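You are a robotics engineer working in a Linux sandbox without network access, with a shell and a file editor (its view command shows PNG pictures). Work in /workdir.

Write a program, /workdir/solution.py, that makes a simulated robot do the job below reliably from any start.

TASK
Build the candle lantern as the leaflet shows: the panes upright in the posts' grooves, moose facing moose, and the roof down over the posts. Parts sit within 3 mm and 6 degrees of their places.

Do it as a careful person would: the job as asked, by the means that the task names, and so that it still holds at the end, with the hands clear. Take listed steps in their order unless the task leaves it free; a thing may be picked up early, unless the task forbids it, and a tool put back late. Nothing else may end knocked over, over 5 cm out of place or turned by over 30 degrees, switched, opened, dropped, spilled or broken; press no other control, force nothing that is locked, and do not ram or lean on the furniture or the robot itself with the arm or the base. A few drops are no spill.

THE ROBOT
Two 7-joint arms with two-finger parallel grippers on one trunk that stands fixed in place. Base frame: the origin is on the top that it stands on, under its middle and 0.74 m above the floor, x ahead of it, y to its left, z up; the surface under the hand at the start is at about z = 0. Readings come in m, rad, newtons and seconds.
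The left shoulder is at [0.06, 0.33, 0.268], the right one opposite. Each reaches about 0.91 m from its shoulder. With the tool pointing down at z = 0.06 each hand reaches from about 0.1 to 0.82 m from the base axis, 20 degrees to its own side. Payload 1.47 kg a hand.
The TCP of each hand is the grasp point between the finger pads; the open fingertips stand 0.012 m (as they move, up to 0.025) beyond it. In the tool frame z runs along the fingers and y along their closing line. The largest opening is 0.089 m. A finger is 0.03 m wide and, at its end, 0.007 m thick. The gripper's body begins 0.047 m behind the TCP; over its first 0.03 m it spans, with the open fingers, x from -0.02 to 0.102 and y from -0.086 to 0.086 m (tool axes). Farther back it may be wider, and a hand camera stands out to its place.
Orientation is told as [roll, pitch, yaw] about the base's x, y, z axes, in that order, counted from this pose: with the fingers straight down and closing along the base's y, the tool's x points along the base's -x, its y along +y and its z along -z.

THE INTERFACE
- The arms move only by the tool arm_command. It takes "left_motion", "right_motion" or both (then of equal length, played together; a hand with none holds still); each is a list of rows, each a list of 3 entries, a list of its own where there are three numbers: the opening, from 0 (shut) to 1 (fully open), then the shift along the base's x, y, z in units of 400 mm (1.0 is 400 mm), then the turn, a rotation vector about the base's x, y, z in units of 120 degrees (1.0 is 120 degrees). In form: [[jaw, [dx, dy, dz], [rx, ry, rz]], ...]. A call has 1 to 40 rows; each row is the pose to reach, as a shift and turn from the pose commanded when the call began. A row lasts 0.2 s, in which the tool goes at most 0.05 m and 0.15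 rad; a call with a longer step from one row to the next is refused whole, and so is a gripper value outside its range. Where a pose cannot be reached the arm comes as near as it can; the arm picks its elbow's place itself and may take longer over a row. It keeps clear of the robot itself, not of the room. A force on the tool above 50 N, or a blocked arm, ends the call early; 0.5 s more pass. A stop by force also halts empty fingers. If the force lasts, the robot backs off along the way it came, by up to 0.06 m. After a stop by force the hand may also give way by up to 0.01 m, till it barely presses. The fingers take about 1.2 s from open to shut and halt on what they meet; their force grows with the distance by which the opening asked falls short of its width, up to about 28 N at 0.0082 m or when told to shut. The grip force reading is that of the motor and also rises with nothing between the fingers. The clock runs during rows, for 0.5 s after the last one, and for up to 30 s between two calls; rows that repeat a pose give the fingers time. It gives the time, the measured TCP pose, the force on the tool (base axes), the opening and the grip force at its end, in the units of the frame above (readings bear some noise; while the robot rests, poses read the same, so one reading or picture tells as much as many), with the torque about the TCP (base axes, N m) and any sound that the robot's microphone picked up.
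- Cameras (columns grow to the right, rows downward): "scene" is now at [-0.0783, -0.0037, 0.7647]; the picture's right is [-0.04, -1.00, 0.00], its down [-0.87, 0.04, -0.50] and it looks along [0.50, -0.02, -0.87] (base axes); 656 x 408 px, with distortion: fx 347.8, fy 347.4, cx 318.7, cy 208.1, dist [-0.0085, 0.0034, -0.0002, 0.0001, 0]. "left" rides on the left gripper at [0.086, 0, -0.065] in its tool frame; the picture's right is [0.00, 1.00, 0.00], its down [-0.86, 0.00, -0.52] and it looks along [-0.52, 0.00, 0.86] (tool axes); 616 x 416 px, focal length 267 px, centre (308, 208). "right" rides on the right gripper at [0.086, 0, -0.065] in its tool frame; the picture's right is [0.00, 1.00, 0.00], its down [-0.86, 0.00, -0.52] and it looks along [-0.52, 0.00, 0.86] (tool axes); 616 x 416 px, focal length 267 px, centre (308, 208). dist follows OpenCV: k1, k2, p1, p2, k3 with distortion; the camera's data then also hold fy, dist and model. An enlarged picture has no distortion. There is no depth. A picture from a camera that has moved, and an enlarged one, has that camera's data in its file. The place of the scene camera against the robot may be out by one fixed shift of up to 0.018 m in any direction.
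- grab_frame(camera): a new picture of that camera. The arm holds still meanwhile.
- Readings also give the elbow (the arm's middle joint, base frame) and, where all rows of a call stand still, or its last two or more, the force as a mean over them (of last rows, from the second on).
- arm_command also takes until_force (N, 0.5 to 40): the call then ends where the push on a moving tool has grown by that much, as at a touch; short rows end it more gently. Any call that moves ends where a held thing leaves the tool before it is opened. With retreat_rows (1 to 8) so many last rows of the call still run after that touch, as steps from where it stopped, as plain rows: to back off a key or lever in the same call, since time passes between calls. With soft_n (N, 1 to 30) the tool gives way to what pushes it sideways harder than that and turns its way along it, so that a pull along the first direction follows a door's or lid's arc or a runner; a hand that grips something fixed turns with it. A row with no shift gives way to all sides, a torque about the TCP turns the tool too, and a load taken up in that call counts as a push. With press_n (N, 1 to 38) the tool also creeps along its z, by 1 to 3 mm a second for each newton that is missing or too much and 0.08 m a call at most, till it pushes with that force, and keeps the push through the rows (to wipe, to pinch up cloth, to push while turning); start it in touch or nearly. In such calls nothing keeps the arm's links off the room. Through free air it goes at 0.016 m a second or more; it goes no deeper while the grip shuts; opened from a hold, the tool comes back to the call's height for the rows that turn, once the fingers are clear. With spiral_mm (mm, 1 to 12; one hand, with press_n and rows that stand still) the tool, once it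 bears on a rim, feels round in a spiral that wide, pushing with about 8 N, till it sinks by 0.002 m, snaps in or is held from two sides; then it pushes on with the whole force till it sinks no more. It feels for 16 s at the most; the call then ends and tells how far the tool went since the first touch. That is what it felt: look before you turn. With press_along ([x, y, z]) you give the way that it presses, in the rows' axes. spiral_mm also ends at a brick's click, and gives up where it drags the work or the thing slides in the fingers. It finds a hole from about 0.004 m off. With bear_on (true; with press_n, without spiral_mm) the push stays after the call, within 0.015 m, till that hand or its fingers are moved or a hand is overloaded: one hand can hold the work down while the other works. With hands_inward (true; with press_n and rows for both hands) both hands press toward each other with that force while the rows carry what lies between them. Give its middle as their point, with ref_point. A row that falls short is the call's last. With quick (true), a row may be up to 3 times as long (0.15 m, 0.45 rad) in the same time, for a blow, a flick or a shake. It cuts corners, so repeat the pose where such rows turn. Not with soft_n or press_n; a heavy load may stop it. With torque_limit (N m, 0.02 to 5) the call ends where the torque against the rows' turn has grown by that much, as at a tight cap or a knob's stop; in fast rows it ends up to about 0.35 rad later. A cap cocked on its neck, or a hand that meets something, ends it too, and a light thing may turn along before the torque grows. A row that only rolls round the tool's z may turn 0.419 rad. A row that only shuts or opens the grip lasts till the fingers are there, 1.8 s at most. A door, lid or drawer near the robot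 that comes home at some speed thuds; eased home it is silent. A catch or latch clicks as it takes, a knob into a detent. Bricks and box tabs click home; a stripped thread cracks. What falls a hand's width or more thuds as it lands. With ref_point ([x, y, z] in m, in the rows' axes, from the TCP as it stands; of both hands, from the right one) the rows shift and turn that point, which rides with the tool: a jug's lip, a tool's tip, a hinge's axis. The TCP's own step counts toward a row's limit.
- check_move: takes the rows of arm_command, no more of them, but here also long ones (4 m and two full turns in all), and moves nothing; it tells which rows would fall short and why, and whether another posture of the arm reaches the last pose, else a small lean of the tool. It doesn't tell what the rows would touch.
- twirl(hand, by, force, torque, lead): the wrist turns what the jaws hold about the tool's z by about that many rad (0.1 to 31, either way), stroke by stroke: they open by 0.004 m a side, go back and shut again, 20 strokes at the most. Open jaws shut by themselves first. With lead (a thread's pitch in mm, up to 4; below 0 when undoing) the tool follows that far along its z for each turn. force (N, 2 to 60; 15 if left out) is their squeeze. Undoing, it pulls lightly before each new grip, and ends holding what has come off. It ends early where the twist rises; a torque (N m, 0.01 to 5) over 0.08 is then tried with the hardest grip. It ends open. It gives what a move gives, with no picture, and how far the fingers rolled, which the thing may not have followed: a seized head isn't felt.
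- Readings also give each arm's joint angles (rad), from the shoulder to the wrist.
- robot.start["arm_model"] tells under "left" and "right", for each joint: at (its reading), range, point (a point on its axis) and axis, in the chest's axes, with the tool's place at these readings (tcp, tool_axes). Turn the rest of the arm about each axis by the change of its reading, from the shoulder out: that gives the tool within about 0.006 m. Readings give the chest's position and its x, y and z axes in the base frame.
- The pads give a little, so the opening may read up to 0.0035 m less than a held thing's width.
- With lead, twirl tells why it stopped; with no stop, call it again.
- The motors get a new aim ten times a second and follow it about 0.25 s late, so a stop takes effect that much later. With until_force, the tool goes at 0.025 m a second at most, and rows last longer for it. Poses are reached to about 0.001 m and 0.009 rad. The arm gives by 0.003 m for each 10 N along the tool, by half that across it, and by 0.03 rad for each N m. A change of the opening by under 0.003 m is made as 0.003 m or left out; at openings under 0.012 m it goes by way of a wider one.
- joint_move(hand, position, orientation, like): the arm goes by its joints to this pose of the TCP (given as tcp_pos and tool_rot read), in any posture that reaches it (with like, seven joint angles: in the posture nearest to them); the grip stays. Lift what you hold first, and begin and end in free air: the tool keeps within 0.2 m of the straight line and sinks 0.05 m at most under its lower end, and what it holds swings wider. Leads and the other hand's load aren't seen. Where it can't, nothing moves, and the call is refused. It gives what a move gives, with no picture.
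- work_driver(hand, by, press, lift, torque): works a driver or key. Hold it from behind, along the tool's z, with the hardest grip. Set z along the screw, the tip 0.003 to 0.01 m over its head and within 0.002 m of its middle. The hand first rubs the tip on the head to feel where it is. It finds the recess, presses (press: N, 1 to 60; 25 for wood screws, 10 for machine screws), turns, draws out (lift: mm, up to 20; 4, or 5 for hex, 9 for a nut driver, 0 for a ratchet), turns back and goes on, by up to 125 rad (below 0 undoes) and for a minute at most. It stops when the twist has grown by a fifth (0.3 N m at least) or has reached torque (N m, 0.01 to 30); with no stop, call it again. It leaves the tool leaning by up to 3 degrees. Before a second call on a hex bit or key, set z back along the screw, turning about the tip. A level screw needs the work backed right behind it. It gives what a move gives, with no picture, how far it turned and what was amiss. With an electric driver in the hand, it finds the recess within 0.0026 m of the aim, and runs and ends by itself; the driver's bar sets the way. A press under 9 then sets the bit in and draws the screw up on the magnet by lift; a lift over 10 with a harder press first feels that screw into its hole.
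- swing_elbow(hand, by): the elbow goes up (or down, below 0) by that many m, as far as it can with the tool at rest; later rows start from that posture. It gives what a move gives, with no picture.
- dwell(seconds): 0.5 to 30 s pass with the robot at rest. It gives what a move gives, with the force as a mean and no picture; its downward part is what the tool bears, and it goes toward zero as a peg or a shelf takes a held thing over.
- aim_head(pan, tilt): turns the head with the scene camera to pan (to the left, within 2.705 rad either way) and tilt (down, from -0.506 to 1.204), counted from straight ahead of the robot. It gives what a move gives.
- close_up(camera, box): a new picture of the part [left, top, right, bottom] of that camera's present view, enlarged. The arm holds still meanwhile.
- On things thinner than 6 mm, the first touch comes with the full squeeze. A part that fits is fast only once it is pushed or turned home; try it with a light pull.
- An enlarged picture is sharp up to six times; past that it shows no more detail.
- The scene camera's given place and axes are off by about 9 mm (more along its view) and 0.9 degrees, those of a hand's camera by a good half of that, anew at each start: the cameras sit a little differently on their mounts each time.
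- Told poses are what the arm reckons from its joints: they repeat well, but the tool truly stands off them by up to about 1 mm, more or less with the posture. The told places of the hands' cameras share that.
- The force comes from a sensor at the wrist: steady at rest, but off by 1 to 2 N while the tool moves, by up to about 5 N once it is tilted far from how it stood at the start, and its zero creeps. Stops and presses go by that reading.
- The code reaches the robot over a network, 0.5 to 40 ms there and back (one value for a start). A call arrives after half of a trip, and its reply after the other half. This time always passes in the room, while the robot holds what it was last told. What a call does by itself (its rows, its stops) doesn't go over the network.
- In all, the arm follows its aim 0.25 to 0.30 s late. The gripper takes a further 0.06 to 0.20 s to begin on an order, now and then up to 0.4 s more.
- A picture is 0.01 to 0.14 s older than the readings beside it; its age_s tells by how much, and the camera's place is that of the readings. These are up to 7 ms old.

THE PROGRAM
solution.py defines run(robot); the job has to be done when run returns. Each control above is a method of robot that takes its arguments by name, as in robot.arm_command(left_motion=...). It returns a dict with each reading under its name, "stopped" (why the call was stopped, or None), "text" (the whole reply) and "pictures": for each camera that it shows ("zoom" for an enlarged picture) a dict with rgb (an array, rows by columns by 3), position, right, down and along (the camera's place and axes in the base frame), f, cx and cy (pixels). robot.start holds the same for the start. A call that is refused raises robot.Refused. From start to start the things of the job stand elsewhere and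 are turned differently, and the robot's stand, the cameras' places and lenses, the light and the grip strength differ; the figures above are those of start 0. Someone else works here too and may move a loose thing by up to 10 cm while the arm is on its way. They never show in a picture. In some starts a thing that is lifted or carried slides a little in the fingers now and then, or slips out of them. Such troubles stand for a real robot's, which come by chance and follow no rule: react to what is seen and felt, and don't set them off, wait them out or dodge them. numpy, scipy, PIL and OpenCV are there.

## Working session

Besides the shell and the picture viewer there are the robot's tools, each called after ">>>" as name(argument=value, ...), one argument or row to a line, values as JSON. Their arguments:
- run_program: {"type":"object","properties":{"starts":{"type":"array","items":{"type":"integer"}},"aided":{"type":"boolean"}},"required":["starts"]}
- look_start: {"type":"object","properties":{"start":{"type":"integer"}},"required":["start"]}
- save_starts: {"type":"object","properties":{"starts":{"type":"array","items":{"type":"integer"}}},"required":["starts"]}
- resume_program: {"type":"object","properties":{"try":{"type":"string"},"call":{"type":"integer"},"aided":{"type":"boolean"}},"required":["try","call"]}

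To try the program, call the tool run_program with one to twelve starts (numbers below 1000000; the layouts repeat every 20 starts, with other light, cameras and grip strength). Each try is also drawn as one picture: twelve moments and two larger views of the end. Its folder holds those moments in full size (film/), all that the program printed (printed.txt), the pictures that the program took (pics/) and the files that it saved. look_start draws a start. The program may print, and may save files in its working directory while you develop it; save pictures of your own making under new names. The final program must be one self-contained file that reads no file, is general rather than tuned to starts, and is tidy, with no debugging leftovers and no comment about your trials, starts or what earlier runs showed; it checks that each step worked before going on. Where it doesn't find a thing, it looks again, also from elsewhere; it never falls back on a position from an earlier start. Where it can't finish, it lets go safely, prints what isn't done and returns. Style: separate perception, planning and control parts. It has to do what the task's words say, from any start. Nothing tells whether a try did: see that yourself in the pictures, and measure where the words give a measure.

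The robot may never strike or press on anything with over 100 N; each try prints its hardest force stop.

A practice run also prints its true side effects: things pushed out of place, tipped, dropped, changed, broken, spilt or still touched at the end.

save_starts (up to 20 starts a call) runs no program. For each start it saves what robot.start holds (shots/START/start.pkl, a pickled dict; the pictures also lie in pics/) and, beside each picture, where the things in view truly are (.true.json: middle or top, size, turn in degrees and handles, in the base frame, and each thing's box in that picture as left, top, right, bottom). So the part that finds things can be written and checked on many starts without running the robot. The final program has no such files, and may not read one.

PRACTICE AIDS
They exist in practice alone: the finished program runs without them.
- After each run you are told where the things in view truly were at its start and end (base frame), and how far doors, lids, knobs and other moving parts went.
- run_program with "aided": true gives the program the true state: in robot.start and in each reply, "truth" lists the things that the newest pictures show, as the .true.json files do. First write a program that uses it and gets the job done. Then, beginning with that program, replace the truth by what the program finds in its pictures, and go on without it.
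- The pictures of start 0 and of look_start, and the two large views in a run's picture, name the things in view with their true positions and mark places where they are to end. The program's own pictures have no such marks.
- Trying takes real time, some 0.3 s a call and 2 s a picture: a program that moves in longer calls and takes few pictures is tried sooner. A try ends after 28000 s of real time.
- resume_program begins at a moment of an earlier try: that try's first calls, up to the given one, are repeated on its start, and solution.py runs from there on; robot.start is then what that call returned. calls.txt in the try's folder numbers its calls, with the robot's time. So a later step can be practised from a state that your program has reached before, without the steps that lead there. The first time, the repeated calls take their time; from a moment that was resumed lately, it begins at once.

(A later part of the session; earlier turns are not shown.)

```bash
cd /workdir && cat dev/p6_job.py
```

```text
# ======================================================================================
# The job
# ======================================================================================

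MOST_ATTEMPTS, MOST_SETBACKS_IN_A_ROW = 40, 7


class Job:
    def __init__(self, robot):
        self.robot, self.bench, self.head = robot, Bench(), Head(robot)
        self.arms = {side: Arm(robot, side, self.bench) for side in SHOULDERS}
        self.busy = "left"
        self.giver = None    # the arm that holds a part up for the other one
        self.failed = []     # (side, hand pose) of picks and puts that did not work

    def use(self, side):
        """The arm of this side, once the other one is out of its way."""
        for other, arm in self.arms.items():
            if other != side and arm is not self.giver:
                arm.park()
        self.busy = side
        return self.arms[side]

    # ---- getting to know the bench ----

    def survey(self):
        for arm in self.arms.values():
            arm.park()
        for pan, tilt in ((0, 1.1), (0.15, 1.0), (-0.15, 1.2)):
            self.head.aim(pan, tilt)
            view = self.head.look_at_bench()
            lacking = self.bench.discover(view)
            if not lacking:
                return view
        raise Setback("not found: " + ", ".join(lacking))

    def calibrate(self, arm, slack):
        """Learns where the hand's camera sits from pictures of the base, and measures the base."""
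        base, views, sightings = self.bench.base, [], []
        for choices in calibration_poses(arm.side, base.pose):
            if not arm.visit(choices):
                continue
            view = arm.look_at(base, margin=0.02 if sightings else slack + 0.02)
            if not sightings and not self.bench.follow(view, base, slack + 0.015, least=0.3):
                continue
            fit = base_in_camera(view, base.pose, 0.014, 0.014, self.bench.blockers(view, base))
            if fit.support > GOOD_FIT:
                views.append(view)
                sightings.append((view.hand, fit.pose))
                arm.mount, base.place, _ = calibrate_mount(sightings, CAMERA_MOUNT)
        if len(views) < 3:
            raise Setback("the base is not where it was seen")
        sightings = []
        for view in views:
            view.camera = view.camera.at(view.hand @ arm.mount)
            fit = base_in_camera(view, base.pose, 0.002, 0.003, self.bench.blockers(view, base))
            sightings.append((view.hand, fit.pose))
        arm.mount, base.place, errors = calibrate_mount(sightings, CAMERA_MOUNT)
        if errors.max() > 2 * MM:
            raise Setback("the pictures of the base disagree")

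    def prepare(self):
        overview = self.survey()
        base = self.bench.base
        close = self.head.look(apply(base.pose, square(BASE_HALF + 0.02, 0.01)))
        seen = base_in_camera(close, base.pose, 0.008, 0.04, self.bench.blockers(close, base))
        self.calibrate(self.use("right"), 0.04)
        if seen.support > GOOD_FIT:
            camera = base.pose @ inverse(seen.pose)
            self.head.correction = inverse(self.head.lens.pose) @ camera
            measured = base.place
            if self.bench.discover(View(overview.rgb, overview.camera.at(camera))):
                raise Setback("the bench looks different")
            self.bench.base.place = measured
        self.calibrate(self.use("left"), 0.01)

    def overview(self):
        for arm in self.arms.values():
            arm.park()
        return self.head.look_at_bench()

    def take_stock(self):
        """Looks the bench over for things that were moved."""
        view, bench = self.overview(), self.bench
        for thing in [bench.base] + [rack for rack in bench.racks if bench.standing_in(rack)] + bench.standing_in(None):
            before = thing.place
            if bench.follow(view, thing) and bench.shift_of(thing, before) < 0.012:
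                thing.place = before

    def inspect(self, arm, thing, yaw, measure):
        """Looks at a thing from close by, if need be from a second side, till `measure` accepts the
        picture.  Returns whether it did."""
        choices = vantages(arm.side, thing, yaw)
        subjects = [thing] if thing.fallen or not thing.holder else [thing, thing.holder]
        for _ in range(2):
            if not arm.visit(choices):
                break
            if measure(arm.look_at(*subjects, margin=0.02)):
                return True
            choices = [hand for hand in choices if abs(wrap(yaw_of(hand) - yaw_of(arm.aim))) > 0.9]
        return False

    def look_over(self, thing, measure):
        """Inspects a thing with the arm that is better placed for it."""
        side = min(SHOULDERS, key=lambda side: abs(np.linalg.norm(thing.pose[:2, 3] - SHOULDERS[side]) - 0.33))
        self.arms[side].opening = FULL_OPENING
        return self.inspect(self.use(side), thing, bearing(side, thing.pose[:3, 3]) + np.pi, measure)

    def search(self, part):
        """Looks for a lost part: standing as before, or fallen at the likeliest places of the bench."""
        bench, views, last = self.bench, [self.overview()], part.middle
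        part.place, part.holder, part.lost, part.fallen = part.home.place, part.home.holder, False, False
        if ((part.holder or bench.follow(views[0], part, reach=1.0))
                and self.look_over(part, lambda view: bench.measure_part(view, part))):
            return
        bench.lose(part)
        seen, others = [], [last[:2]] + sorted(SEARCH_PLACES, key=lambda place: np.linalg.norm(place - last[:2]))
        while part.shape.skin and len(seen) < 8:
            score, T = bench.hunt(views, part)
            places = [apply(T, part.shape.middle)[:2]] + others
            unseen = [place for place in places if all(np.linalg.norm(place - old) > 0.07 for old in seen)]
            if score > GOOD_MATCH and unseen[0] is not places[0]:
                part.place, part.lost, part.fallen = T, False, True
                return
            seen.append(unseen[0])
            self.look_over(Thing(PATCH, upright(*unseen[0])), views.append)

    # ---- taking a part ----

    def choose(self, plans):
        """The easiest plan that the robot confirms it can reach, with room to spare if there is one."""
        plans = [plan for plan in plans if np.isfinite(plan.cost)]
        plans.sort(key=lambda plan: plan.cost + 0.5 * (plan.side != self.busy)
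                   + 4 * sum(plan.repeats(*failure) for failure in self.failed))
        for margin in (0.012, 0.003):
            out_of_reach, tried = set(), 0
            for plan in plans:
                hands = plan.hands[:1] if self.giver else plan.hands
                ends = {(plan.side, *hand.round(2).flat): hand for hand in hands}
                if out_of_reach & ends.keys():
                    continue
                arm = self.use(plan.side)
                if arm.can_work_at(hands, margin):
                    return plan
                out_of_reach |= {key for key, hand in ends.items() if not arm.can_work_at([hand], margin)}
                tried += 1
                if tried > 30:
                    break
        return None

    def plan_taking(self, parts, seats):
        """A plan for one of these parts.  Fallen ones come first, as they may lie in the way; one that
        offers no grip waits for the others, and is then pushed into the open."""
        bench, sides = self.bench, [side for side, arm in self.arms.items() if arm is not self.giver]
        loose = [] if self.giver else [part for part in parts if part.fallen]

        def by_top(fallen):
            return [plan for part in parts if part.fallen == fallen for side in sides
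                    for plan in plans_for(bench, part, seats, side)]

        by_side = [plan for part in loose for side in sides for plan in side_plans(bench, part, seats, side)]
        plan = (self.choose(by_top(fallen=True) + by_side) or self.choose(by_top(fallen=False))
                or self.choose(plan for part in loose for plan in pushing_plans(bench, part, sides)))
        if not plan:
            raise Setback(f"no way to reach the {parts[0].shape.name}")
        return plan

    def pick_by_top(self, arm, plan):
        part, hand = plan.part, plan.hands[0]
        arrived = arm.go(hand, step=0.005, guard=6)
        spread = (0, 0.003, 0, 0, 0, 0.03) if part.shape in PANES else on_bench(0.003, 0.03)
        if part.fallen:
            spread = np.maximum(spread, (0.002, 0.003, 0.003, 0.04, 0.04, 0.04))
        else:
            part.home = Thing(part.shape, part.place, part.holder)
        if not (arrived and self.bench.measure(arm.look_at(part), part, spread, part.pose @ pose(part.shape.middle))):
            raise Setback(f"the {part.shape.name} is not between the fingers")
        arm.grasp(part, plan.grip)
        part.fallen = False

    @staticmethod
    def pick_by_side(arm, plan):
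        """The fingertips feel for what the part lies on, and leave room to grow longer as they shut."""
        grip, hand = plan.grip, plan.hands[0]
        growth = finger_reach(grip.width) - finger_reach(grip.opening)
        if not (arm.go(backed_off(hand, 0.006), step=0.005, guard=4)
                and arm.go(backed_off(hand, -growth - 0.004 * (grip.depth > 0)), step=0.001, guard=3)):
            arm.go(backed_off(arm.aim, growth))
        if arm.aim[2, 3] - hand[2, 3] > 0.7 * abs(grip.depth) + 0.005:
            raise Setback(f"the fingers do not get round the {plan.part.shape.name}")
        arm.grasp(plan.part, grip)

    def push_clear(self, arm, plan):
        start, end = plan.hands
        arm.go(start, step=0.004, guard=3)
        if arm.aim[2, 3] - start[2, 3] > 0.003:
            raise Setback(f"the fingers do not get behind the {plan.part.shape.name}")
        arm.go(at_height(end, arm.aim[2, 3]), step=0.005, guard=4)
        arm.go(shifted(arm.aim, 0.1 * (start - end)[:3, 3] + 0.02 * UP), step=0.01)
        self.bench.lose(plan.part)

    def take(self, parts, seats):
        """Measures one of these parts and takes it, or pushes it clear.  Returns the arm."""
        plan = self.plan_taking(parts, seats)
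        arm, part, name = self.use(plan.side), plan.part, plan.part.shape.name
        arm.opening = HANDLING[part.shape].opening
        if not self.inspect(arm, part, yaw_of(plan.hands[0]), lambda view: self.bench.measure_part(view, part)):
            self.bench.lose(part)
            raise Setback(f"the {name} is not where it was seen")
        if part.shape.name != name:
            raise Setback("that pane shows the other picture")
        plan = self.plan_taking([part], seats)
        arm = self.use(plan.side)
        arm.opening = plan.grip.opening if plan.grip else 0.0
        try:
            arm.travel(backed_off(plan.hands[0], 0.055))
            {Handling: self.pick_by_top, SideGrip: self.pick_by_side}.get(type(plan.grip), self.push_clear)(arm, plan)
        except Setback:
            self.failed.append((arm.side, plan.hands[0]))
            self.bench.lose(part)
            raise
        return arm

    def hand_over(self, giver, seats):
        """One hand holds a fallen part upright by its side, and the other takes it by its top."""
        part, bench, grip = giver.load, self.bench, giver.grip
        giver.offer(offers(bench, giver.side, inverse(part.place)))
        self.giver, bench.other_hand = giver, Thing(hand_shape(grip.width), np.eye(4), giver.hand)
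        part.holder = bench.other_hand
        try:
            taker = self.take([part], seats)
        except (Setback, self.robot.Refused):
            part.put(part.pose, giver.hand)
            part.lost = False
            raise
        else:
            giver.load = None
            giver.set_opening(grip.opening)
            giver.go(giver.aim @ pose(0.055 * UP), step=0.01)
        finally:
            self.use(giver.side)
            self.giver = bench.other_hand = None
        return self.use(taker.side)

    def fetch(self, shapes, seats):
        """Gets a part of these kinds into a hand in a way that suits one of these seats.  Returns the
        arm, or None if a fallen part had to be laid in a better place first."""
        parts = [part for part in self.bench.parts if part.shape in shapes and part.holder is not self.bench.base]
        for part in parts:
            if part.lost:
                self.search(part)
        parts = [part for part in parts if not part.lost]
        if not parts:
            raise Setback(f"the {shapes[0].name} is not to be found")
        arm = self.take(parts, seats)
        part = arm.load
        if not part:
            return None
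        arm.go(shifted(arm.aim, (0, 0, 0.025)), step=0.006)
        if not part.fallen:
            return arm
        arm.go(at_height(arm.aim, HOVER + 0.03), step=0.015)
        self.bench.measure_part(arm.look_at(part, margin=0.02), part)
        giver = min(SHOULDERS, key=lambda side: partner_cost(self.bench, part, seats, side) + 3 * (side != arm.side))
        if giver == arm.side and leaves_room(part.shape, inverse(part.place)):
            return self.hand_over(arm, seats)
        return self.lay_down(arm, giver)

    def lay_down(self, arm, giver):
        """Lays a part that is held by its side on a free spot, where the giver can take it well."""
        part = arm.load
        plan = self.choose(laying_plans(self.bench, part, arm.side, giver))
        if not plan:
            raise Setback(f"no place to lay the {part.shape.name} down")
        hand, = plan.hands
        arm.travel(shifted(hand, (0, 0, 0.045)))
        arm.go(shifted(hand, (0, 0, -0.008)), step=0.003, guard=3)
        self.let_go(arm, hand @ part.place, None)

    def stow(self, arm):
        """Puts the held part back where it stood, or else down on a free spot of the bench."""
        part = arm.load
        if part.fallen:
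            return self.lay_down(arm, arm.side)
        home, hold = straightened(part.home.pose), inverse(part.place)
        places = [(like, part.home.holder) for like in like_poses(part.shape, home)]
        places.sort(key=lambda place: strain(arm.side, place[0] @ hold))
        spots = [upright(*spot, 0, yaw_of(part.pose)) for spot in free_spots(self.bench, part, home[:2, 3])[::5]]
        for T, holder in places[:2] + [(spot, None) for spot in spots]:
            if np.isfinite(strain(arm.side, T @ hold)) and arm.visit([shifted(T @ hold, (0, 0, 0.045))]):
                arm.go(shifted(T @ hold, (0, 0, -0.004)), step=0.003, guard=5)
                if part.pose[2, 3] - T[2, 3] < 0.013:
                    return self.let_go(arm, T, holder)
        raise Setback(f"no place to put the {part.shape.name} down")

    # ---- fitting it ----

    def feel_pane(self, arm, seat, posts):
        """Touches a post's top twice with the pane's foot, to learn how far the pane has slid and
        swung.  Returns whether it hung level."""
        pane, touches, yaw = arm.load, [], yaw_of(self.bench.base.pose @ seat)
        tops = [apply(post.pose, (-0.002, -0.002, POST_LENGTH)) for post in posts]
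        choices = [(top, [upright(*top, yaw) @ pose((along, 0, 0)) @ inverse(pane.place) for along in (-0.014, 0.014)])
                   for top in tops]
        top, hands = min(choices, key=lambda choice: max(strain(arm.side, hand) for hand in choice[1]))
        for hand in hands:
            arm.go(at_height(hand, arm.aim[2, 3]), step=0.02)
            if arm.go(shifted(hand, (0, 0, -0.012)), step=0.001, guard=3):
                raise Setback("the pane does not meet the post")
            touches.append(apply(inverse(arm.hand.pose), top))
            arm.go(shifted(arm.aim, (0, 0, 0.018)), step=0.01)
        pane.place, level = felt_pane(pane.place, touches)
        return level

    def measure_load(self, arm):
        part = arm.load
        view = arm.look_at(Thing(PANE_END, part.place, arm.hand) if part.shape in PANES else part, margin=0.022)
        fit = held_part(view, part.shape, part.pose)
        if fit.support < GOOD_FIT:
            raise Setback(f"the {part.shape.name} is not as it was in the fingers")
        part.put(fit.pose, arm.hand)

    def measure_seat(self, arm, posts):
        """Measures the lantern, and returns the middle between the tops of these posts."""
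        base = self.bench.base
        view = arm.look_at(base, *posts)
        if not self.bench.measure_lantern(view, 0.006):
            raise Setback("the base is not where it was seen")
        tops = []
        for post in posts:
            fit = EdgeFit(view, POST, post.pose, (0, 0, 0, 0.02, 0.02, 0.03), self.bench.blockers(view, post),
                          post.pose @ pose((0, 0, TENON))).best()
            tops.append(apply(fit.pose if fit.support > GOOD_FIT else post.pose, (0, 0, POST_LENGTH)))
        return np.mean(tops, axis=0) if posts else None

    def posts_near(self, seat, reach):
        return [part for part in self.bench.standing_in(self.bench.base)
                if part.shape is POST and np.linalg.norm((part.place - seat)[:2, 3]) < reach]

    def insert(self, arm, seat):
        """Brings the held part down into its seat.  Returns whether it got there."""
        part, base = arm.load, self.bench.base
        is_pane = part.shape in PANES
        posts = self.posts_near(seat, 0.05) if is_pane else []
        mouth = {CANDLE: CUP_TOP, POST: BASE_TOP}.get(part.shape, POST_TOP)

        def holding(T):
            return T @ inverse(part.place)

        hover = holding(at_height(base.pose @ seat, mouth + SLIDE_ROOM))
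        aside = [shifted(hover, step * unit(hover[:3, 0] * (1, 1, 0))) for step in (0.035, 0.02)]
        if not arm.visit(aside * (part.shape is ROOF) + [hover]):
            raise Setback(f"no way to bring the {part.shape.name}")
        between_tops = self.measure_seat(arm, posts)
        if is_pane:
            if not any(self.feel_pane(arm, seat, posts) for _ in range(3)):
                raise Setback("the pane keeps moving in the fingers")
            arm.go(holding(at_height(base.pose @ seat, mouth + 0.03)), step=0.02)
        self.measure_load(arm)
        goal = base.pose @ seat
        entry = at_height(goal, mouth)
        if is_pane:
            entry[:2, 3] = between_tops[:2]
            way = pane_entry(entry)
        else:
            way = [shifted(entry, (0, 0, 0.004)), shifted(entry, (0, 0, -0.005))]
        if part.shape is ROOF:
            arm.go(holding(shifted(entry, (0, 0, 0.018))), step=0.02)
        unloaded = arm.force
        if arm.settle(holding(way[0])) and all(arm.go(holding(T), 0.0015, 0.015, guard=4 if is_pane else 6)
                                               and not (is_pane and arm.force - unloaded > 1.8) for T in way[1:]):
            above = shifted(holding(goal), (0, 0, 0.004))
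            poses = straight(arm.aim, above, 0.005) if above[2, 3] < arm.aim[2, 3] else [arm.aim]
            arm.follow(poses + straight(poses[-1], shifted(above, (0, 0, -0.007)), 0.001), guard=6)
        if part.pose[2, 3] - goal[2, 3] < (0.010 if is_pane else 0.003):
            return True
        arm.go(at_height(arm.aim, hover[2, 3]), step=0.008)
        return False

    def let_go(self, arm, T, holder):
        part, arm.load = arm.load, None
        part.put(T, holder)
        arm.set_opening(arm.grip.opening)
        arm.go(shifted(arm.aim, (0, 0, 0.04)), step=0.012)

    def is_seated(self, view, part):
        seat = part.place
        self.bench.measure_lantern(view, 0.006)
        seen = self.bench.measure(view, part, (0.002, 0.002, 0, 0.02, 0.02, 0.04 if part.shape.period else 0))
        part.place = seat
        return seen

    def fit(self, arm, seats):
        """Sets the held part into one of these seats, and checks that it sits there."""
        part, base = arm.load, self.bench.base
        plan = self.choose(plans_for(self.bench, part, seats, arm.side))
        if not plan:
            raise Setback(f"no way to bring the {part.shape.name}")
        seat = plan.seat
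        for _ in range(3):
            try:
                if self.insert(arm, seat):
                    break
            except FallsShort:
                arm.free_elbow()
        else:
            self.failed.append((arm.side, plan.hands[0]))
            raise Setback(f"the {part.shape.name} does not go in")
        self.let_go(arm, base.pose @ seat, base)
        if not self.inspect(arm, part, yaw_of(arm.aim), lambda view: self.is_seated(view, part)):
            self.bench.lose(part)
            raise Setback(f"the {part.shape.name} is not in its seat")

    # ---- the whole ----

    def next_step(self):
        """The kinds of part and the free seats of the leaflet's next step, or None at the end."""
        seated = self.bench.standing_in(self.bench.base)

        def free(seats):
            return [seat for seat in seats if all(distance(seat, part.place) > 0.01 for part in seated)]

        moose = [part for part in seated if part.shape is MOOSE]
        facing = [seat for seat in PANE_SEATS if all(not 0.01 < distance(seat, pane.place) < 0.08 for pane in moose)]
        steps = (((CANDLE,), [CANDLE_SEAT]), ((POST, PLAIN_POST), POST_SEATS), ((MOOSE,), facing),
                 ((PINE,), PANE_SEATS), ((ROOF,), [ROOF_SEAT]))
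        return next(((shapes, free(seats)) for shapes, seats in steps if free(seats)), None)

    def holder(self):
        return next((arm for arm in self.arms.values() if arm.load), None)

    def work(self):
        """Does the leaflet's steps.  After a setback it takes stock; a part that will not go in twice
        is put down and taken anew."""
        ready, setbacks = False, 0
        for _ in range(MOST_ATTEMPTS):
            try:
                if not ready:
                    self.prepare()
                    ready = True
                elif setbacks:
                    self.take_stock()
                    if self.holder() and (setbacks % 2 == 0 or self.holder().load.fallen):
                        self.stow(self.holder())
                if not self.next_step():
                    return True
                shapes, seats = self.next_step()
                arm = self.holder() or self.fetch(shapes, seats)
                if arm:
                    self.fit(arm, seats)
                    setbacks = 0
            except (Setback, self.robot.Refused) as setback:
                print("Setback:", setback)
                setbacks += 1
                if setbacks > MOST_SETBACKS_IN_A_ROW:
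                    break
        return False

    def wind_up(self):
        """Puts down what a hand still holds and takes the arms away."""
        for arm in self.arms.values():
            try:
                if arm.load:
                    self.stow(arm)
                arm.park()
            except (Setback, self.robot.Refused) as setback:
                print("Setback:", setback)

    def missing(self):
        """The names of the parts that are not in the lantern."""
        names = [shape.name for shape in (CANDLE, *[POST] * 4, *[MOOSE] * 2, *[PINE] * 2, ROOF)]
        for part in self.bench.standing_in(self.bench.base) if self.bench.base else []:
            names.remove(part.shape.name)
        return names


def run(robot):
    job = Job(robot)
    done = job.work()
    job.wind_up()
    print("The lantern is built." if done else "Not done: " + ", ".join(job.missing()))
```

```bash
cd /workdir && cat dev/p3_percept.py
```

```text
# ======================================================================================
# Perception: things are spotted by their colours, then measured by their edges
# ======================================================================================

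BENCH_LOW, BENCH_HIGH = np.array([0.0, -0.46]), np.array([0.64, 0.46])
DIRECTIONS = 8


@dataclass
class Camera:
    """A pinhole camera.  The axes of its pose are the picture's right, down and along."""
    pose: np.ndarray
    f: float
    centre: np.ndarray
    size: np.ndarray

    @classmethod
    def of_picture(cls, picture):
        axes = np.array([picture["right"], picture["down"], picture["along"]]).T
        T = pose(picture["position"], Rotation.from_matrix(axes).as_rotvec())
        return cls(T, picture["f"], np.array([picture["cx"], picture["cy"]]) - 0.5,
                   np.array(picture["rgb"].shape[1::-1]))

    def at(self, T):
        return Camera(T, self.f, self.centre, self.size)

    @property
    def eye(self):
        return self.pose[:3, 3]

    def pixels(self, points):
        return self.flatten(apply(inverse(self.pose), points))

    def flatten(self, local):
        return self.centre + self.f * local[..., :2] / np.maximum(local[..., 2:], 0.005)

    def shows(self, pixels, border=0):
        return ((pixels >= border) & (pixels <= self.size - 1 - border)).all(axis=-1)

    def box_round(self, points):
        """The box, of the picture's proportions, that holds these points."""
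        pixels = np.clip(self.pixels(points) + 0.5, 0, self.size)
        low, high = pixels.min(axis=0), pixels.max(axis=0)
        half = self.size / 2 * np.clip(((high - low) / self.size).max(), 1 / 6, 1)
        middle = np.clip((low + high) / 2, half, self.size - half)
        return np.r_[np.maximum(middle - half, 0), np.minimum(middle + half, self.size)].tolist()


def ramp(values, zero, one):
    return np.clip((values - zero) / (one - zero), 0, 1)


def read_at(image, pixels):
    """The image's values at these pixels (rows, columns, 2); 0 outside."""
    pixels = np.clip(pixels, -9, 9999).astype(np.float32)
    return cv2.remap(image, pixels[..., 0], pixels[..., 1], cv2.INTER_LINEAR)


class View:
    """A picture with its camera, and the pose of the hand that carried the camera."""

    def __init__(self, rgb, camera, hand=None, opening=0.0):
        self.rgb, self.camera, self.hand = rgb.astype(np.float32), camera, hand
        self.opening = opening
        self.fingers = [] if hand is None else [solid.at(hand) for solid in hand_solids(opening)[:2]]
        self.widened = {}

    @cached_property
    def colours(self):
        """How much each pixel has of each colour, with the bench top as the white balance."""
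        logs = np.log(cv2.GaussianBlur(self.rgb, (0, 0), 0.8) + 4)
        red, warm = logs[..., 0] - logs[..., 1], logs[..., 1] - logs[..., 2]
        light = logs[..., :2].mean(axis=-1)
        bench = self.camera.pixels(patch(0.24, 0, 0.4, count=80) + (0.28, 0, 0))
        bench = bench[self.camera.shows(bench)].astype(int)
        at = (bench[:, 1], bench[:, 0]) if len(bench) > 50 else ...
        red, warm = red - np.median(red[at]) + 0.30, warm - np.median(warm[at]) + 0.27
        light = light - np.median(light[at])
        maps = {
            "yellow": ramp(warm, 0.6, 0.85) * ramp(red, 0.33, 0.25) * ramp(red, 0.0, 0.07),
            "orange": ramp(warm, 0.62, 0.8) * ramp(red, 0.27, 0.35) * ramp(red - warm, -0.15, -0.3),
            "green": ramp(red, 0.14, 0.04) * ramp(warm, 0.2, 0.32),
            "copper": (ramp(red, 0.39, 0.48) * ramp(red - warm, -0.4, -0.25)
                       * ramp(light, -0.75, -0.5)),
            "dark": ramp(light, -0.25, -0.6),
            "brown": ramp(light, -0.15, -0.45) * ramp(red, 0.32, 0.42),
            "pale": (ramp(warm, 0.33, 0.43) * ramp(warm, 0.85, 0.7) * ramp(red, 0.45, 0.38)
                     * ramp(red, 0.15, 0.22) * ramp(light, -0.35, -0.1)),
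            "white": ramp(np.abs(red) + np.abs(warm), 0.32, 0.2) * ramp(light, -0.1, 0.1),
            "wax": ramp(warm - red, 0.33, 0.45) * ramp(red, 0.42, 0.34) * ramp(red, 0.0, 0.1),
            "amber": ramp(warm, 0.33, 0.7) * ramp(red, 0.18, 0.28) * ramp(warm - red, 0.0, 0.15),
            "leaf": np.maximum(ramp(warm - red, 0.25, 0.4) * ramp(red, 0.32, 0.24), ramp(red, 0.14, 0.04) * ramp(warm, 0.1, 0.2)),
            "ink": np.maximum(ramp(light, -0.4, -0.7), ramp(red + warm, 0.4, 0.25) * ramp(light, 0.1, -0.1)),
            "walnut": ramp(light, -0.05, -0.5) * ramp(red, 0.05, 0.2),
        }
        maps["print"] = np.maximum(maps["orange"], maps["green"])
        maps["redness"] = red
        return {name: values.astype(np.float32) for name, values in maps.items()}

    def covered_by(self, things, margin):
        """1 for the pixels in or near the outlines of these things and of the fingers, else 0."""
        covered, bodies = np.zeros(self.rgb.shape[:2], np.float32), [thing.points() for thing in things]
        if self.hand is not None:
            bodies += [apply(self.hand, body) for body in hand_bodies(self.opening)[:2]]
        for body in bodies:
            ahead = body[apply(inverse(self.camera.pose), body)[:, 2] > 0.02]
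            if len(ahead):
                cv2.fillConvexPoly(covered, cv2.convexHull(self.camera.pixels(ahead).astype(np.int32)), 1)
        return cv2.dilate(covered, np.ones((2 * int(margin) + 1,) * 2))

    @cached_property
    def edge_maps(self):
        """For each direction, how surely an edge that faces that way runs through each pixel."""
        logs = cv2.GaussianBlur(np.log(self.rgb + 12), (0, 0), 1.0)
        across, down = (cv2.Sobel(logs, -1, *order) / 8 for order in ((1, 0), (0, 1)))
        xx, yy, xy = ((a * b).sum(axis=-1) for a, b in ((across,) * 2, (down,) * 2, (across, down)))
        faint = max(0.015, 3 * np.sqrt(np.median(xx + yy)))
        maps = []
        for twice in np.arange(DIRECTIONS) * 2 * np.pi / DIRECTIONS:
            strength = np.sqrt(np.maximum((xx - yy) * np.cos(twice) + 2 * xy * np.sin(twice), 0))
            maps.append((strength / (strength + faint)).astype(np.float32))
        return maps

    def edges_within(self, reach):
        """The edge maps, with each edge spread this many pixels to its sides."""
        reach = int(round(reach))
        if reach not in self.widened:
            disc = cv2.getStructuringElement(cv2.MORPH_ELLIPSE, (2 * reach + 1,) * 2)
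            self.widened[reach] = np.array([cv2.GaussianBlur(cv2.dilate(m, disc), (0, 0), 0.5 + reach / 2)
                                            for m in self.edge_maps])
        return self.widened[reach]

    def nearest_edges(self, pixels, normals, reach):
        """How far along its normal each pixel is from an edge, and whether there is one."""
        steps = np.arange(-reach - 3, reach + 3.01, 0.5)
        tangents = normals[:, ::-1] * (1, -1)
        line = pixels[:, None] + steps[:, None] * normals[:, None]
        profile = np.mean([read_at(self.rgb, line + k * tangents[:, None]) for k in range(-3, 4)], axis=0)
        profile /= profile.mean(axis=1, keepdims=True) + 12
        slope = 2 * np.linalg.norm(ndimage.gaussian_filter1d(profile, 1.6, axis=1, order=1), axis=2)
        before, here, after = slope[:, :-2], slope[:, 1:-1], slope[:, 2:]
        steps = steps[1:-1]
        faint = max(0.012, 2.5 * np.percentile(slope, 25))
        peaks = (here > before) & (here >= after) & (here > faint) & (np.abs(steps) <= reach)
        best = np.argmax(peaks * here * np.exp(-(steps / reach) ** 2), axis=1)
        before, here, after, found = (a[np.arange(len(best)), best] for a in (before, here, after, peaks))
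        fraction = 0.5 * (before - after) / np.minimum(before - 2 * here + after, -1e-9)
        return steps[best] + 0.5 * np.clip(fraction, -0.5, 0.5), found


def spot(view, shape, low, high, yaws=None, count=4):
    """The likeliest places of an upright shape within a part of the bench, by colour."""
    cell = 0.003
    if yaws is None:
        yaws = np.arange(0, shape.period, 0.08) if shape.period else [0.0]
    rim = int(max(np.hypot(*points[:, :2].T).max() for _, _, points in shape.colours) / cell) + 2
    nx, ny = ((np.asarray(high) - low) / cell).astype(int) + 1
    xs, ys = np.meshgrid(low[0] + cell * np.arange(-rim, nx + rim),
                         low[1] + cell * np.arange(-rim, ny + rim), indexing="ij")
    layers = {}
    scores = np.zeros((len(yaws), nx, ny), np.float32)
    for colour, weight, points in shape.colours:
        for point in points:
            key = colour, round(point[2], 3)
            if key not in layers:
                plane = np.stack([xs, ys, np.full_like(xs, point[2])], axis=-1)
                layers[key] = read_at(view.colours[colour], view.camera.pixels(plane))
            turned = complex(*point[:2]) * np.exp(1j * np.asarray(yaws)) / cell
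            for score, i, j in zip(scores, rim + np.rint(turned.real).astype(int),
                                   rim + np.rint(turned.imag).astype(int)):
                score += weight / len(points) * layers[key][i:i + nx, j:j + ny]
    best = scores.max(axis=0) / sum(weight for _, weight, _ in shape.colours if weight > 0)
    places = []
    for _ in range(count):
        i, j = np.unravel_index(best.argmax(), best.shape)
        yaw = yaws[scores[:, i, j].argmax()]
        places.append((float(best[i, j]), upright(low[0] + cell * i, low[1] + cell * j, 0, yaw)))
        best[max(0, i - 8):i + 9, max(0, j - 8):j + 9] = -9
    return places


def visible_edges(camera, shape, T, blockers, most=320):
    """Points on the shape's edges that the camera sees, in its own frame, with their normals in
    the picture."""
    eye = apply(inverse(T), camera.eye)
    lines = shape.outline(eye)
    ends = camera.pixels(apply(T, lines))
    lengths = np.minimum(np.linalg.norm(ends[:, 1] - ends[:, 0], axis=1), 900)
    counts = np.where(lengths > 2.5, np.ceil(lengths / 7), 0).astype(int)
    which = np.repeat(np.arange(len(lines)), counts)
    share = (np.arange(len(which)) - np.repeat(np.cumsum(counts) - counts, counts) + 0.5) / counts[which]
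    points = lines[which, 0] + share[:, None] * (lines[which, 1] - lines[which, 0])
    normals = unit(ends[which, 1] - ends[which, 0])[:, ::-1] * (1, -1)
    seen = camera.shows(camera.pixels(apply(T, points)), border=7)
    for solid in shape.solids:
        seen[seen] = ~solid.hides(eye, points[seen], -0.00005)
    for solid in blockers:
        seen[seen] = ~solid.hides(camera.eye, apply(T, points[seen]), 0.0005)
    kept = np.flatnonzero(seen)
    if len(kept) > most:
        kept = kept[np.linspace(0, len(kept) - 1, most).astype(int)]
    return points[kept], normals[kept]


@dataclass
class Fit:
    pose: np.ndarray
    support: float   # the share of the visible edges that were found where the pose puts them


class EdgeFit:
    """Lays a shape's edges on those of a picture.

    The pose may differ from the guess by `spread`: three shifts and three turns in the axes of
    `frame`, which is the guess itself unless given.
    """

    def __init__(self, view, shape, guess, spread, blockers=(), frame=None):
        self.view, self.shape, self.blockers = view, shape, blockers
        self.spread = np.asarray(spread, float)
        self.free = np.flatnonzero(self.spread)
        self.frame = guess if frame is None else frame
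        self.inner = inverse(self.frame) @ guess

    def pose_at(self, x):
        return self.frame @ pose(x[:3], x[3:]) @ self.inner

    def edges_at(self, x, most=320):
        return visible_edges(self.view.camera, self.shape, self.pose_at(x), self.blockers, most)

    @cached_property
    def expected(self):
        """How many edge points are in sight at the guess."""
        return len(self.edges_at(np.zeros(6))[0])

    def pixels_at(self, trials, points):
        """The points' pixels under each of many trial poses."""
        to_camera = inverse(self.view.camera.pose) @ self.frame
        turns = to_camera[:3, :3] @ Rotation.from_rotvec(trials[:, 3:]).as_matrix()
        local = apply(self.inner, points) @ turns.transpose(0, 2, 1)
        return self.view.camera.flatten(local + apply(to_camera, trials[:, :3])[:, None])

    def slopes_at(self, x, points, normals):
        """The points' pixels, and how fast each free number moves them along their normals."""
        pixels = self.pixels_at(x + np.vstack([np.zeros(6), 1e-5 * np.eye(6)[self.free]]), points)
        return pixels[0], ((pixels[1:] - pixels[0]) * normals).sum(axis=-1).T / 1e-5

    def shares(self, slopes):
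        """Each point's say in the fit.  A few short edges may be all that fix the pose one way."""
        moves = slopes * self.spread[self.free]
        leverage = (moves @ np.linalg.inv(moves.T @ moves + len(moves) * np.eye(len(self.free))) * moves).sum(axis=1)
        return 0.4 / len(moves) + 0.6 * leverage / leverage.sum()

    def scores(self, trials, points, normals, reach, shares=None):
        maps = self.view.edges_within(reach)
        facing = np.rint(np.arctan2(normals[:, 1], normals[:, 0]) / np.pi * DIRECTIONS).astype(int)
        out = []
        for batch in np.array_split(trials, len(trials) // 2000 + 1):
            pixels = np.rint(self.pixels_at(batch, points)).astype(int)
            inside = np.clip(pixels, 0, self.view.camera.size - 1)
            strength = maps[facing % DIRECTIONS, inside[..., 1], inside[..., 0]]
            out.append(np.average(np.where((inside == pixels).all(axis=-1), strength, 0.3), 1, shares))
        return np.concatenate(out)

    def search(self):
        """The few best poses of a grid over the spread, followed into ever finer grids."""
        points, normals = self.edges_at(np.zeros(6), most=150)
        if len(points) < 8:
            return []
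        per_pixel = np.zeros(6)
        slopes = self.slopes_at(np.zeros(6), points, normals)[1]
        per_pixel[self.free] = 1 / np.maximum(np.percentile(np.abs(slopes), 97, axis=0), 1e-6)
        extent = self.spread / np.maximum(per_pixel, 1e-12)
        pitch = 3.0
        while np.prod(2 * np.floor(extent / pitch + 0.5) + 1) > 16000:
            pitch *= 1.15
        axes = [np.arange(-n, n + 1) for n in np.floor(extent / pitch + 0.5)]
        trials = np.array(list(itertools.product(*axes))) * pitch * per_pixel
        while True:
            order = np.argsort(-self.scores(trials, points, normals, pitch / 2, self.shares(slopes)))
            leaders = trials[order[:1]]
            for trial in trials[order[1:400]]:
                apart = np.abs(leaders - trial)[:, self.free] / per_pixel[self.free]
                if len(leaders) < 10 and apart.max(axis=1).min() > 1.2 * max(pitch, 3):
                    leaders = np.vstack([leaders, trial])
            if pitch < 2:
                return leaders[:4]
            pitch /= 2
            around = np.array(list(itertools.product(*[(-1, 0, 1) if e > pitch else (0,) for e in extent])))
            trials = (leaders[:, None] + around * pitch * per_pixel).reshape(-1, 6)

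    def refine(self, x):
        """Least squares on the distances to the nearest edges, held loosely to the guess."""
        x, prior = x.copy(), 2 / self.spread[self.free]
        for reach in (3.0, 2.0, 1.5):
            points, normals = self.edges_at(x)
            if len(points) < 8:
                return Fit(self.pose_at(x), 0.0)
            pixels, slopes = self.slopes_at(x, points, normals)
            offsets, found = self.view.nearest_edges(pixels, normals, reach)
            step = np.zeros(len(self.free))
            for _ in range(5):
                weights = found / (1 + ((offsets - slopes @ step) / (0.35 * reach)) ** 2) / 2
                step = np.linalg.solve(slopes.T @ (weights[:, None] * slopes) + np.diag(prior ** 2),
                                       slopes.T @ (weights * offsets) - prior ** 2 * x[self.free])
            x[self.free] += step
        agreeing = self.shares(slopes) @ (found & (np.abs(offsets - slopes @ step) < 1.2))
        return Fit(self.pose_at(x), agreeing * min(1.0, len(points) / (0.9 * self.expected)))

    def best(self):
        fits = [self.refine(x) for x in self.search()] or [Fit(self.pose_at(np.zeros(6)), 0.0)]
        return max(fits, key=lambda fit: fit.support)


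def on_bench(shift, turn):
    """The spread of a thing that stands upright at a known height."""
    return shift, shift, 0, 0, 0, turn


def line_of_sight(camera, point):
    """A frame at the point whose z points at the camera and whose x points right in the picture."""
    z = unit(camera.eye - point)
    x = unit(np.cross(z, np.cross(camera.pose[:3, 0], z)))
    T = pose(point)
    T[:3, :3] = np.array([x, np.cross(z, x), z]).T
    return T


def base_in_camera(view, guess, shift, depth, blockers):
    """The base's pose in the camera's frame, fitted without trust in the camera's place."""
    frame = line_of_sight(view.camera, apply(guess, (0, 0, BASE_TOP)))
    fit = EdgeFit(view, BASE, guess, (shift, shift, depth, 0.03, 0.03, 0.06), blockers, frame).best()
    return Fit(inverse(view.camera.pose) @ fit.pose, fit.support)


def edge_strength(view, edges, shape, T, blockers):
    """How clearly these edges of the shape show; not a number where they are out of sight."""
    fit = EdgeFit(view, Shape("detail", edges, shape.solids), T, np.zeros(6), blockers)
    points, normals = fit.edges_at(np.zeros(6))
    return fit.scores(np.zeros((1, 6)), points, normals, 1)[0] if len(points) else np.nan


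def fallen_part(view, shape, guess, blockers):
    """The pose of a part that may lie any way, also end for end."""
    if shape in PANES:
        ways, spread = [guess], (0.005, 0.003, 0.005, 0.05, 0.08, 0.05)
    else:
        ways = [guess, guess @ pose(2 * shape.middle, (np.pi, 0, 0))]
        spread = (0.005, 0.005, shape.middle[2] / 4, 0.12, 0.12, shape.period / 2)
    fits = [EdgeFit(view, shape, T, spread, blockers, T @ pose(shape.middle)).best() for T in ways]
    return fits[0] if len(fits) == 1 else max(fits, key=lambda fit: fit.support + np.nan_to_num(
        edge_strength(view, shape.telltale, shape, fit.pose, blockers) - 0.4))


def groove_turn(view, T, blockers):
    """The pose of a post turned so that its grooves face +x and +y, and how clear that is."""
    strengths = [edge_strength(view, groove_edges()[:3], PLAIN_POST, T @ turn, blockers) for turn in quarter_turns()]
    pairs = np.array(strengths) + np.roll(strengths, -1)
    if np.isnan(pairs).any():
        return T, 0.0
    order = np.argsort(-pairs)
    return T @ quarter_turns()[order[0]], float(pairs[order[0]] - pairs[order[1]])


def felt_pane(guess, touches):
    """The pose of a pane whose foot touched at these two points, all in the hand's frame, and
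    whether it was level."""
    first, second = apply(inverse(guess), touches)
    swing = np.arctan((first[2] - second[2]) / (second[0] - first[0]))
    level = abs(swing) < 0.025
    pinch = pose(apply(inverse(guess), (0, 0, -0.015)))
    swung = guess if level else guess @ pinch @ pose(turn=(0, swing, 0)) @ inverse(pinch)
    return swung @ pose((0, 0, apply(inverse(swung), touches)[:, 2].mean())), level


def held_pane(view, guess):
    """The pose of a pane in the fingers, whose foot has been felt.  The camera sees only its end, a
    plain strip.  The strip's sides tell the pane's plane, its lower corner the pane's place in it."""
    fit = EdgeFit(view, PANE_END, guess, (0, 0.0015, 0, 0.012, 0, 0.02), view.fingers, view.hand).best()
    heights = np.arange(0.55 * PANE_HEIGHT, -0.05, -0.0001)
    lines = apply(fit.pose, [[(-PANE_HALF, y, z) for z in heights] for y in (-0.0007, 0, 0.0007)])
    pixels = view.camera.pixels(lines)
    run = np.cumsum(np.r_[0, np.linalg.norm(np.diff(pixels[1], axis=0), axis=1)])
    even = np.searchsorted(run, np.arange(0, run[-1], 0.5))
    even = even[view.camera.shows(pixels[1, even], border=1)]
    profile = np.log(read_at(cv2.GaussianBlur(view.rgb, (0, 0), 0.7), pixels[:, even]).mean(axis=0) + 12)
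    change = 2 * np.linalg.norm(ndimage.gaussian_filter1d(profile, 2.5, axis=0, order=1), axis=1)
    before = np.maximum.accumulate(np.r_[[0.006] * 12, change[:-12]])
    end = heights[even[np.argmax(np.minimum(change, 0.1) + 0.01 * change - 2 * before)]]
    eye = apply(inverse(fit.pose), view.camera.eye)
    shift = end * (eye[0] + PANE_HALF) / (end - eye[2])
    return Fit(fit.pose @ pose((shift, 0, 0)), fit.support if abs(shift) < 0.008 else 0.0)


def held_part(view, shape, guess):
    """The pose of a part in the fingers, where it may have slid."""
    if shape in PANES:
        return held_pane(view, guess)
    frame = upright(*view.hand[:3, 3], yaw_of(view.hand))
    as_gripped = EdgeFit(view, shape, guess, (0.002, 0.0015, 0.002, 0.012, 0.012, 0.02), view.fingers, frame).best()
    slid = EdgeFit(view, shape, shifted(guess, (0, 0, -0.013)), (0.006, 0.0015, 0.022, 0.012, 0.1, 0.02),
                   view.fingers, frame).best()
    return slid if slid.support > as_gripped.support + 0.06 else as_gripped


def mooseness(view, T):
    """Above 0 where the pane's sky is the moose pane's orange, below 0 where it is green."""
    sky = view.camera.pixels(apply(T, SLOTTED_PANE.colours[0][2]))
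    return float(np.median(read_at(view.colours["redness"], sky[None]))) - 0.28


def calibrate_mount(sightings, mount):
    """The camera's pose on the hand that best explains the base as seen from several hand poses.

    Each sighting is the hand's pose and the base's pose in the camera's frame.  Returns the mount,
    the base's pose, and how far each sighting disagrees.
    """
    marks = np.vstack([square(POST_SPACING, BASE_TOP), square(BASE_HALF, BASE_TOP)])
    first = sightings[0][0] @ mount @ sightings[0][1]

    def unpack(x):
        return mount @ pose(x[:3], x[3:6]), upright(*(first[:2, 3] + x[6:8]), 0, yaw_of(first) + x[8])

    def errors(x):
        camera, base = unpack(x)
        out = []
        for hand, seen in sightings:
            expected, measured = apply(inverse(hand @ camera) @ base, marks), apply(seen, marks)
            out.append((unit(expected) - unit(measured)) * np.linalg.norm(measured, axis=1, keepdims=True))
        return np.array(out)

    def residuals(x):
        return np.r_[errors(x).ravel() / (0.5 * MM), x[:3] / (6 * MM), x[3:6] / 0.012]

    x = least_squares(residuals, np.zeros(9), x_scale=0.001, loss="soft_l1").x
    return *unpack(x), np.linalg.norm(errors(x), axis=2).mean(axis=1)
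```

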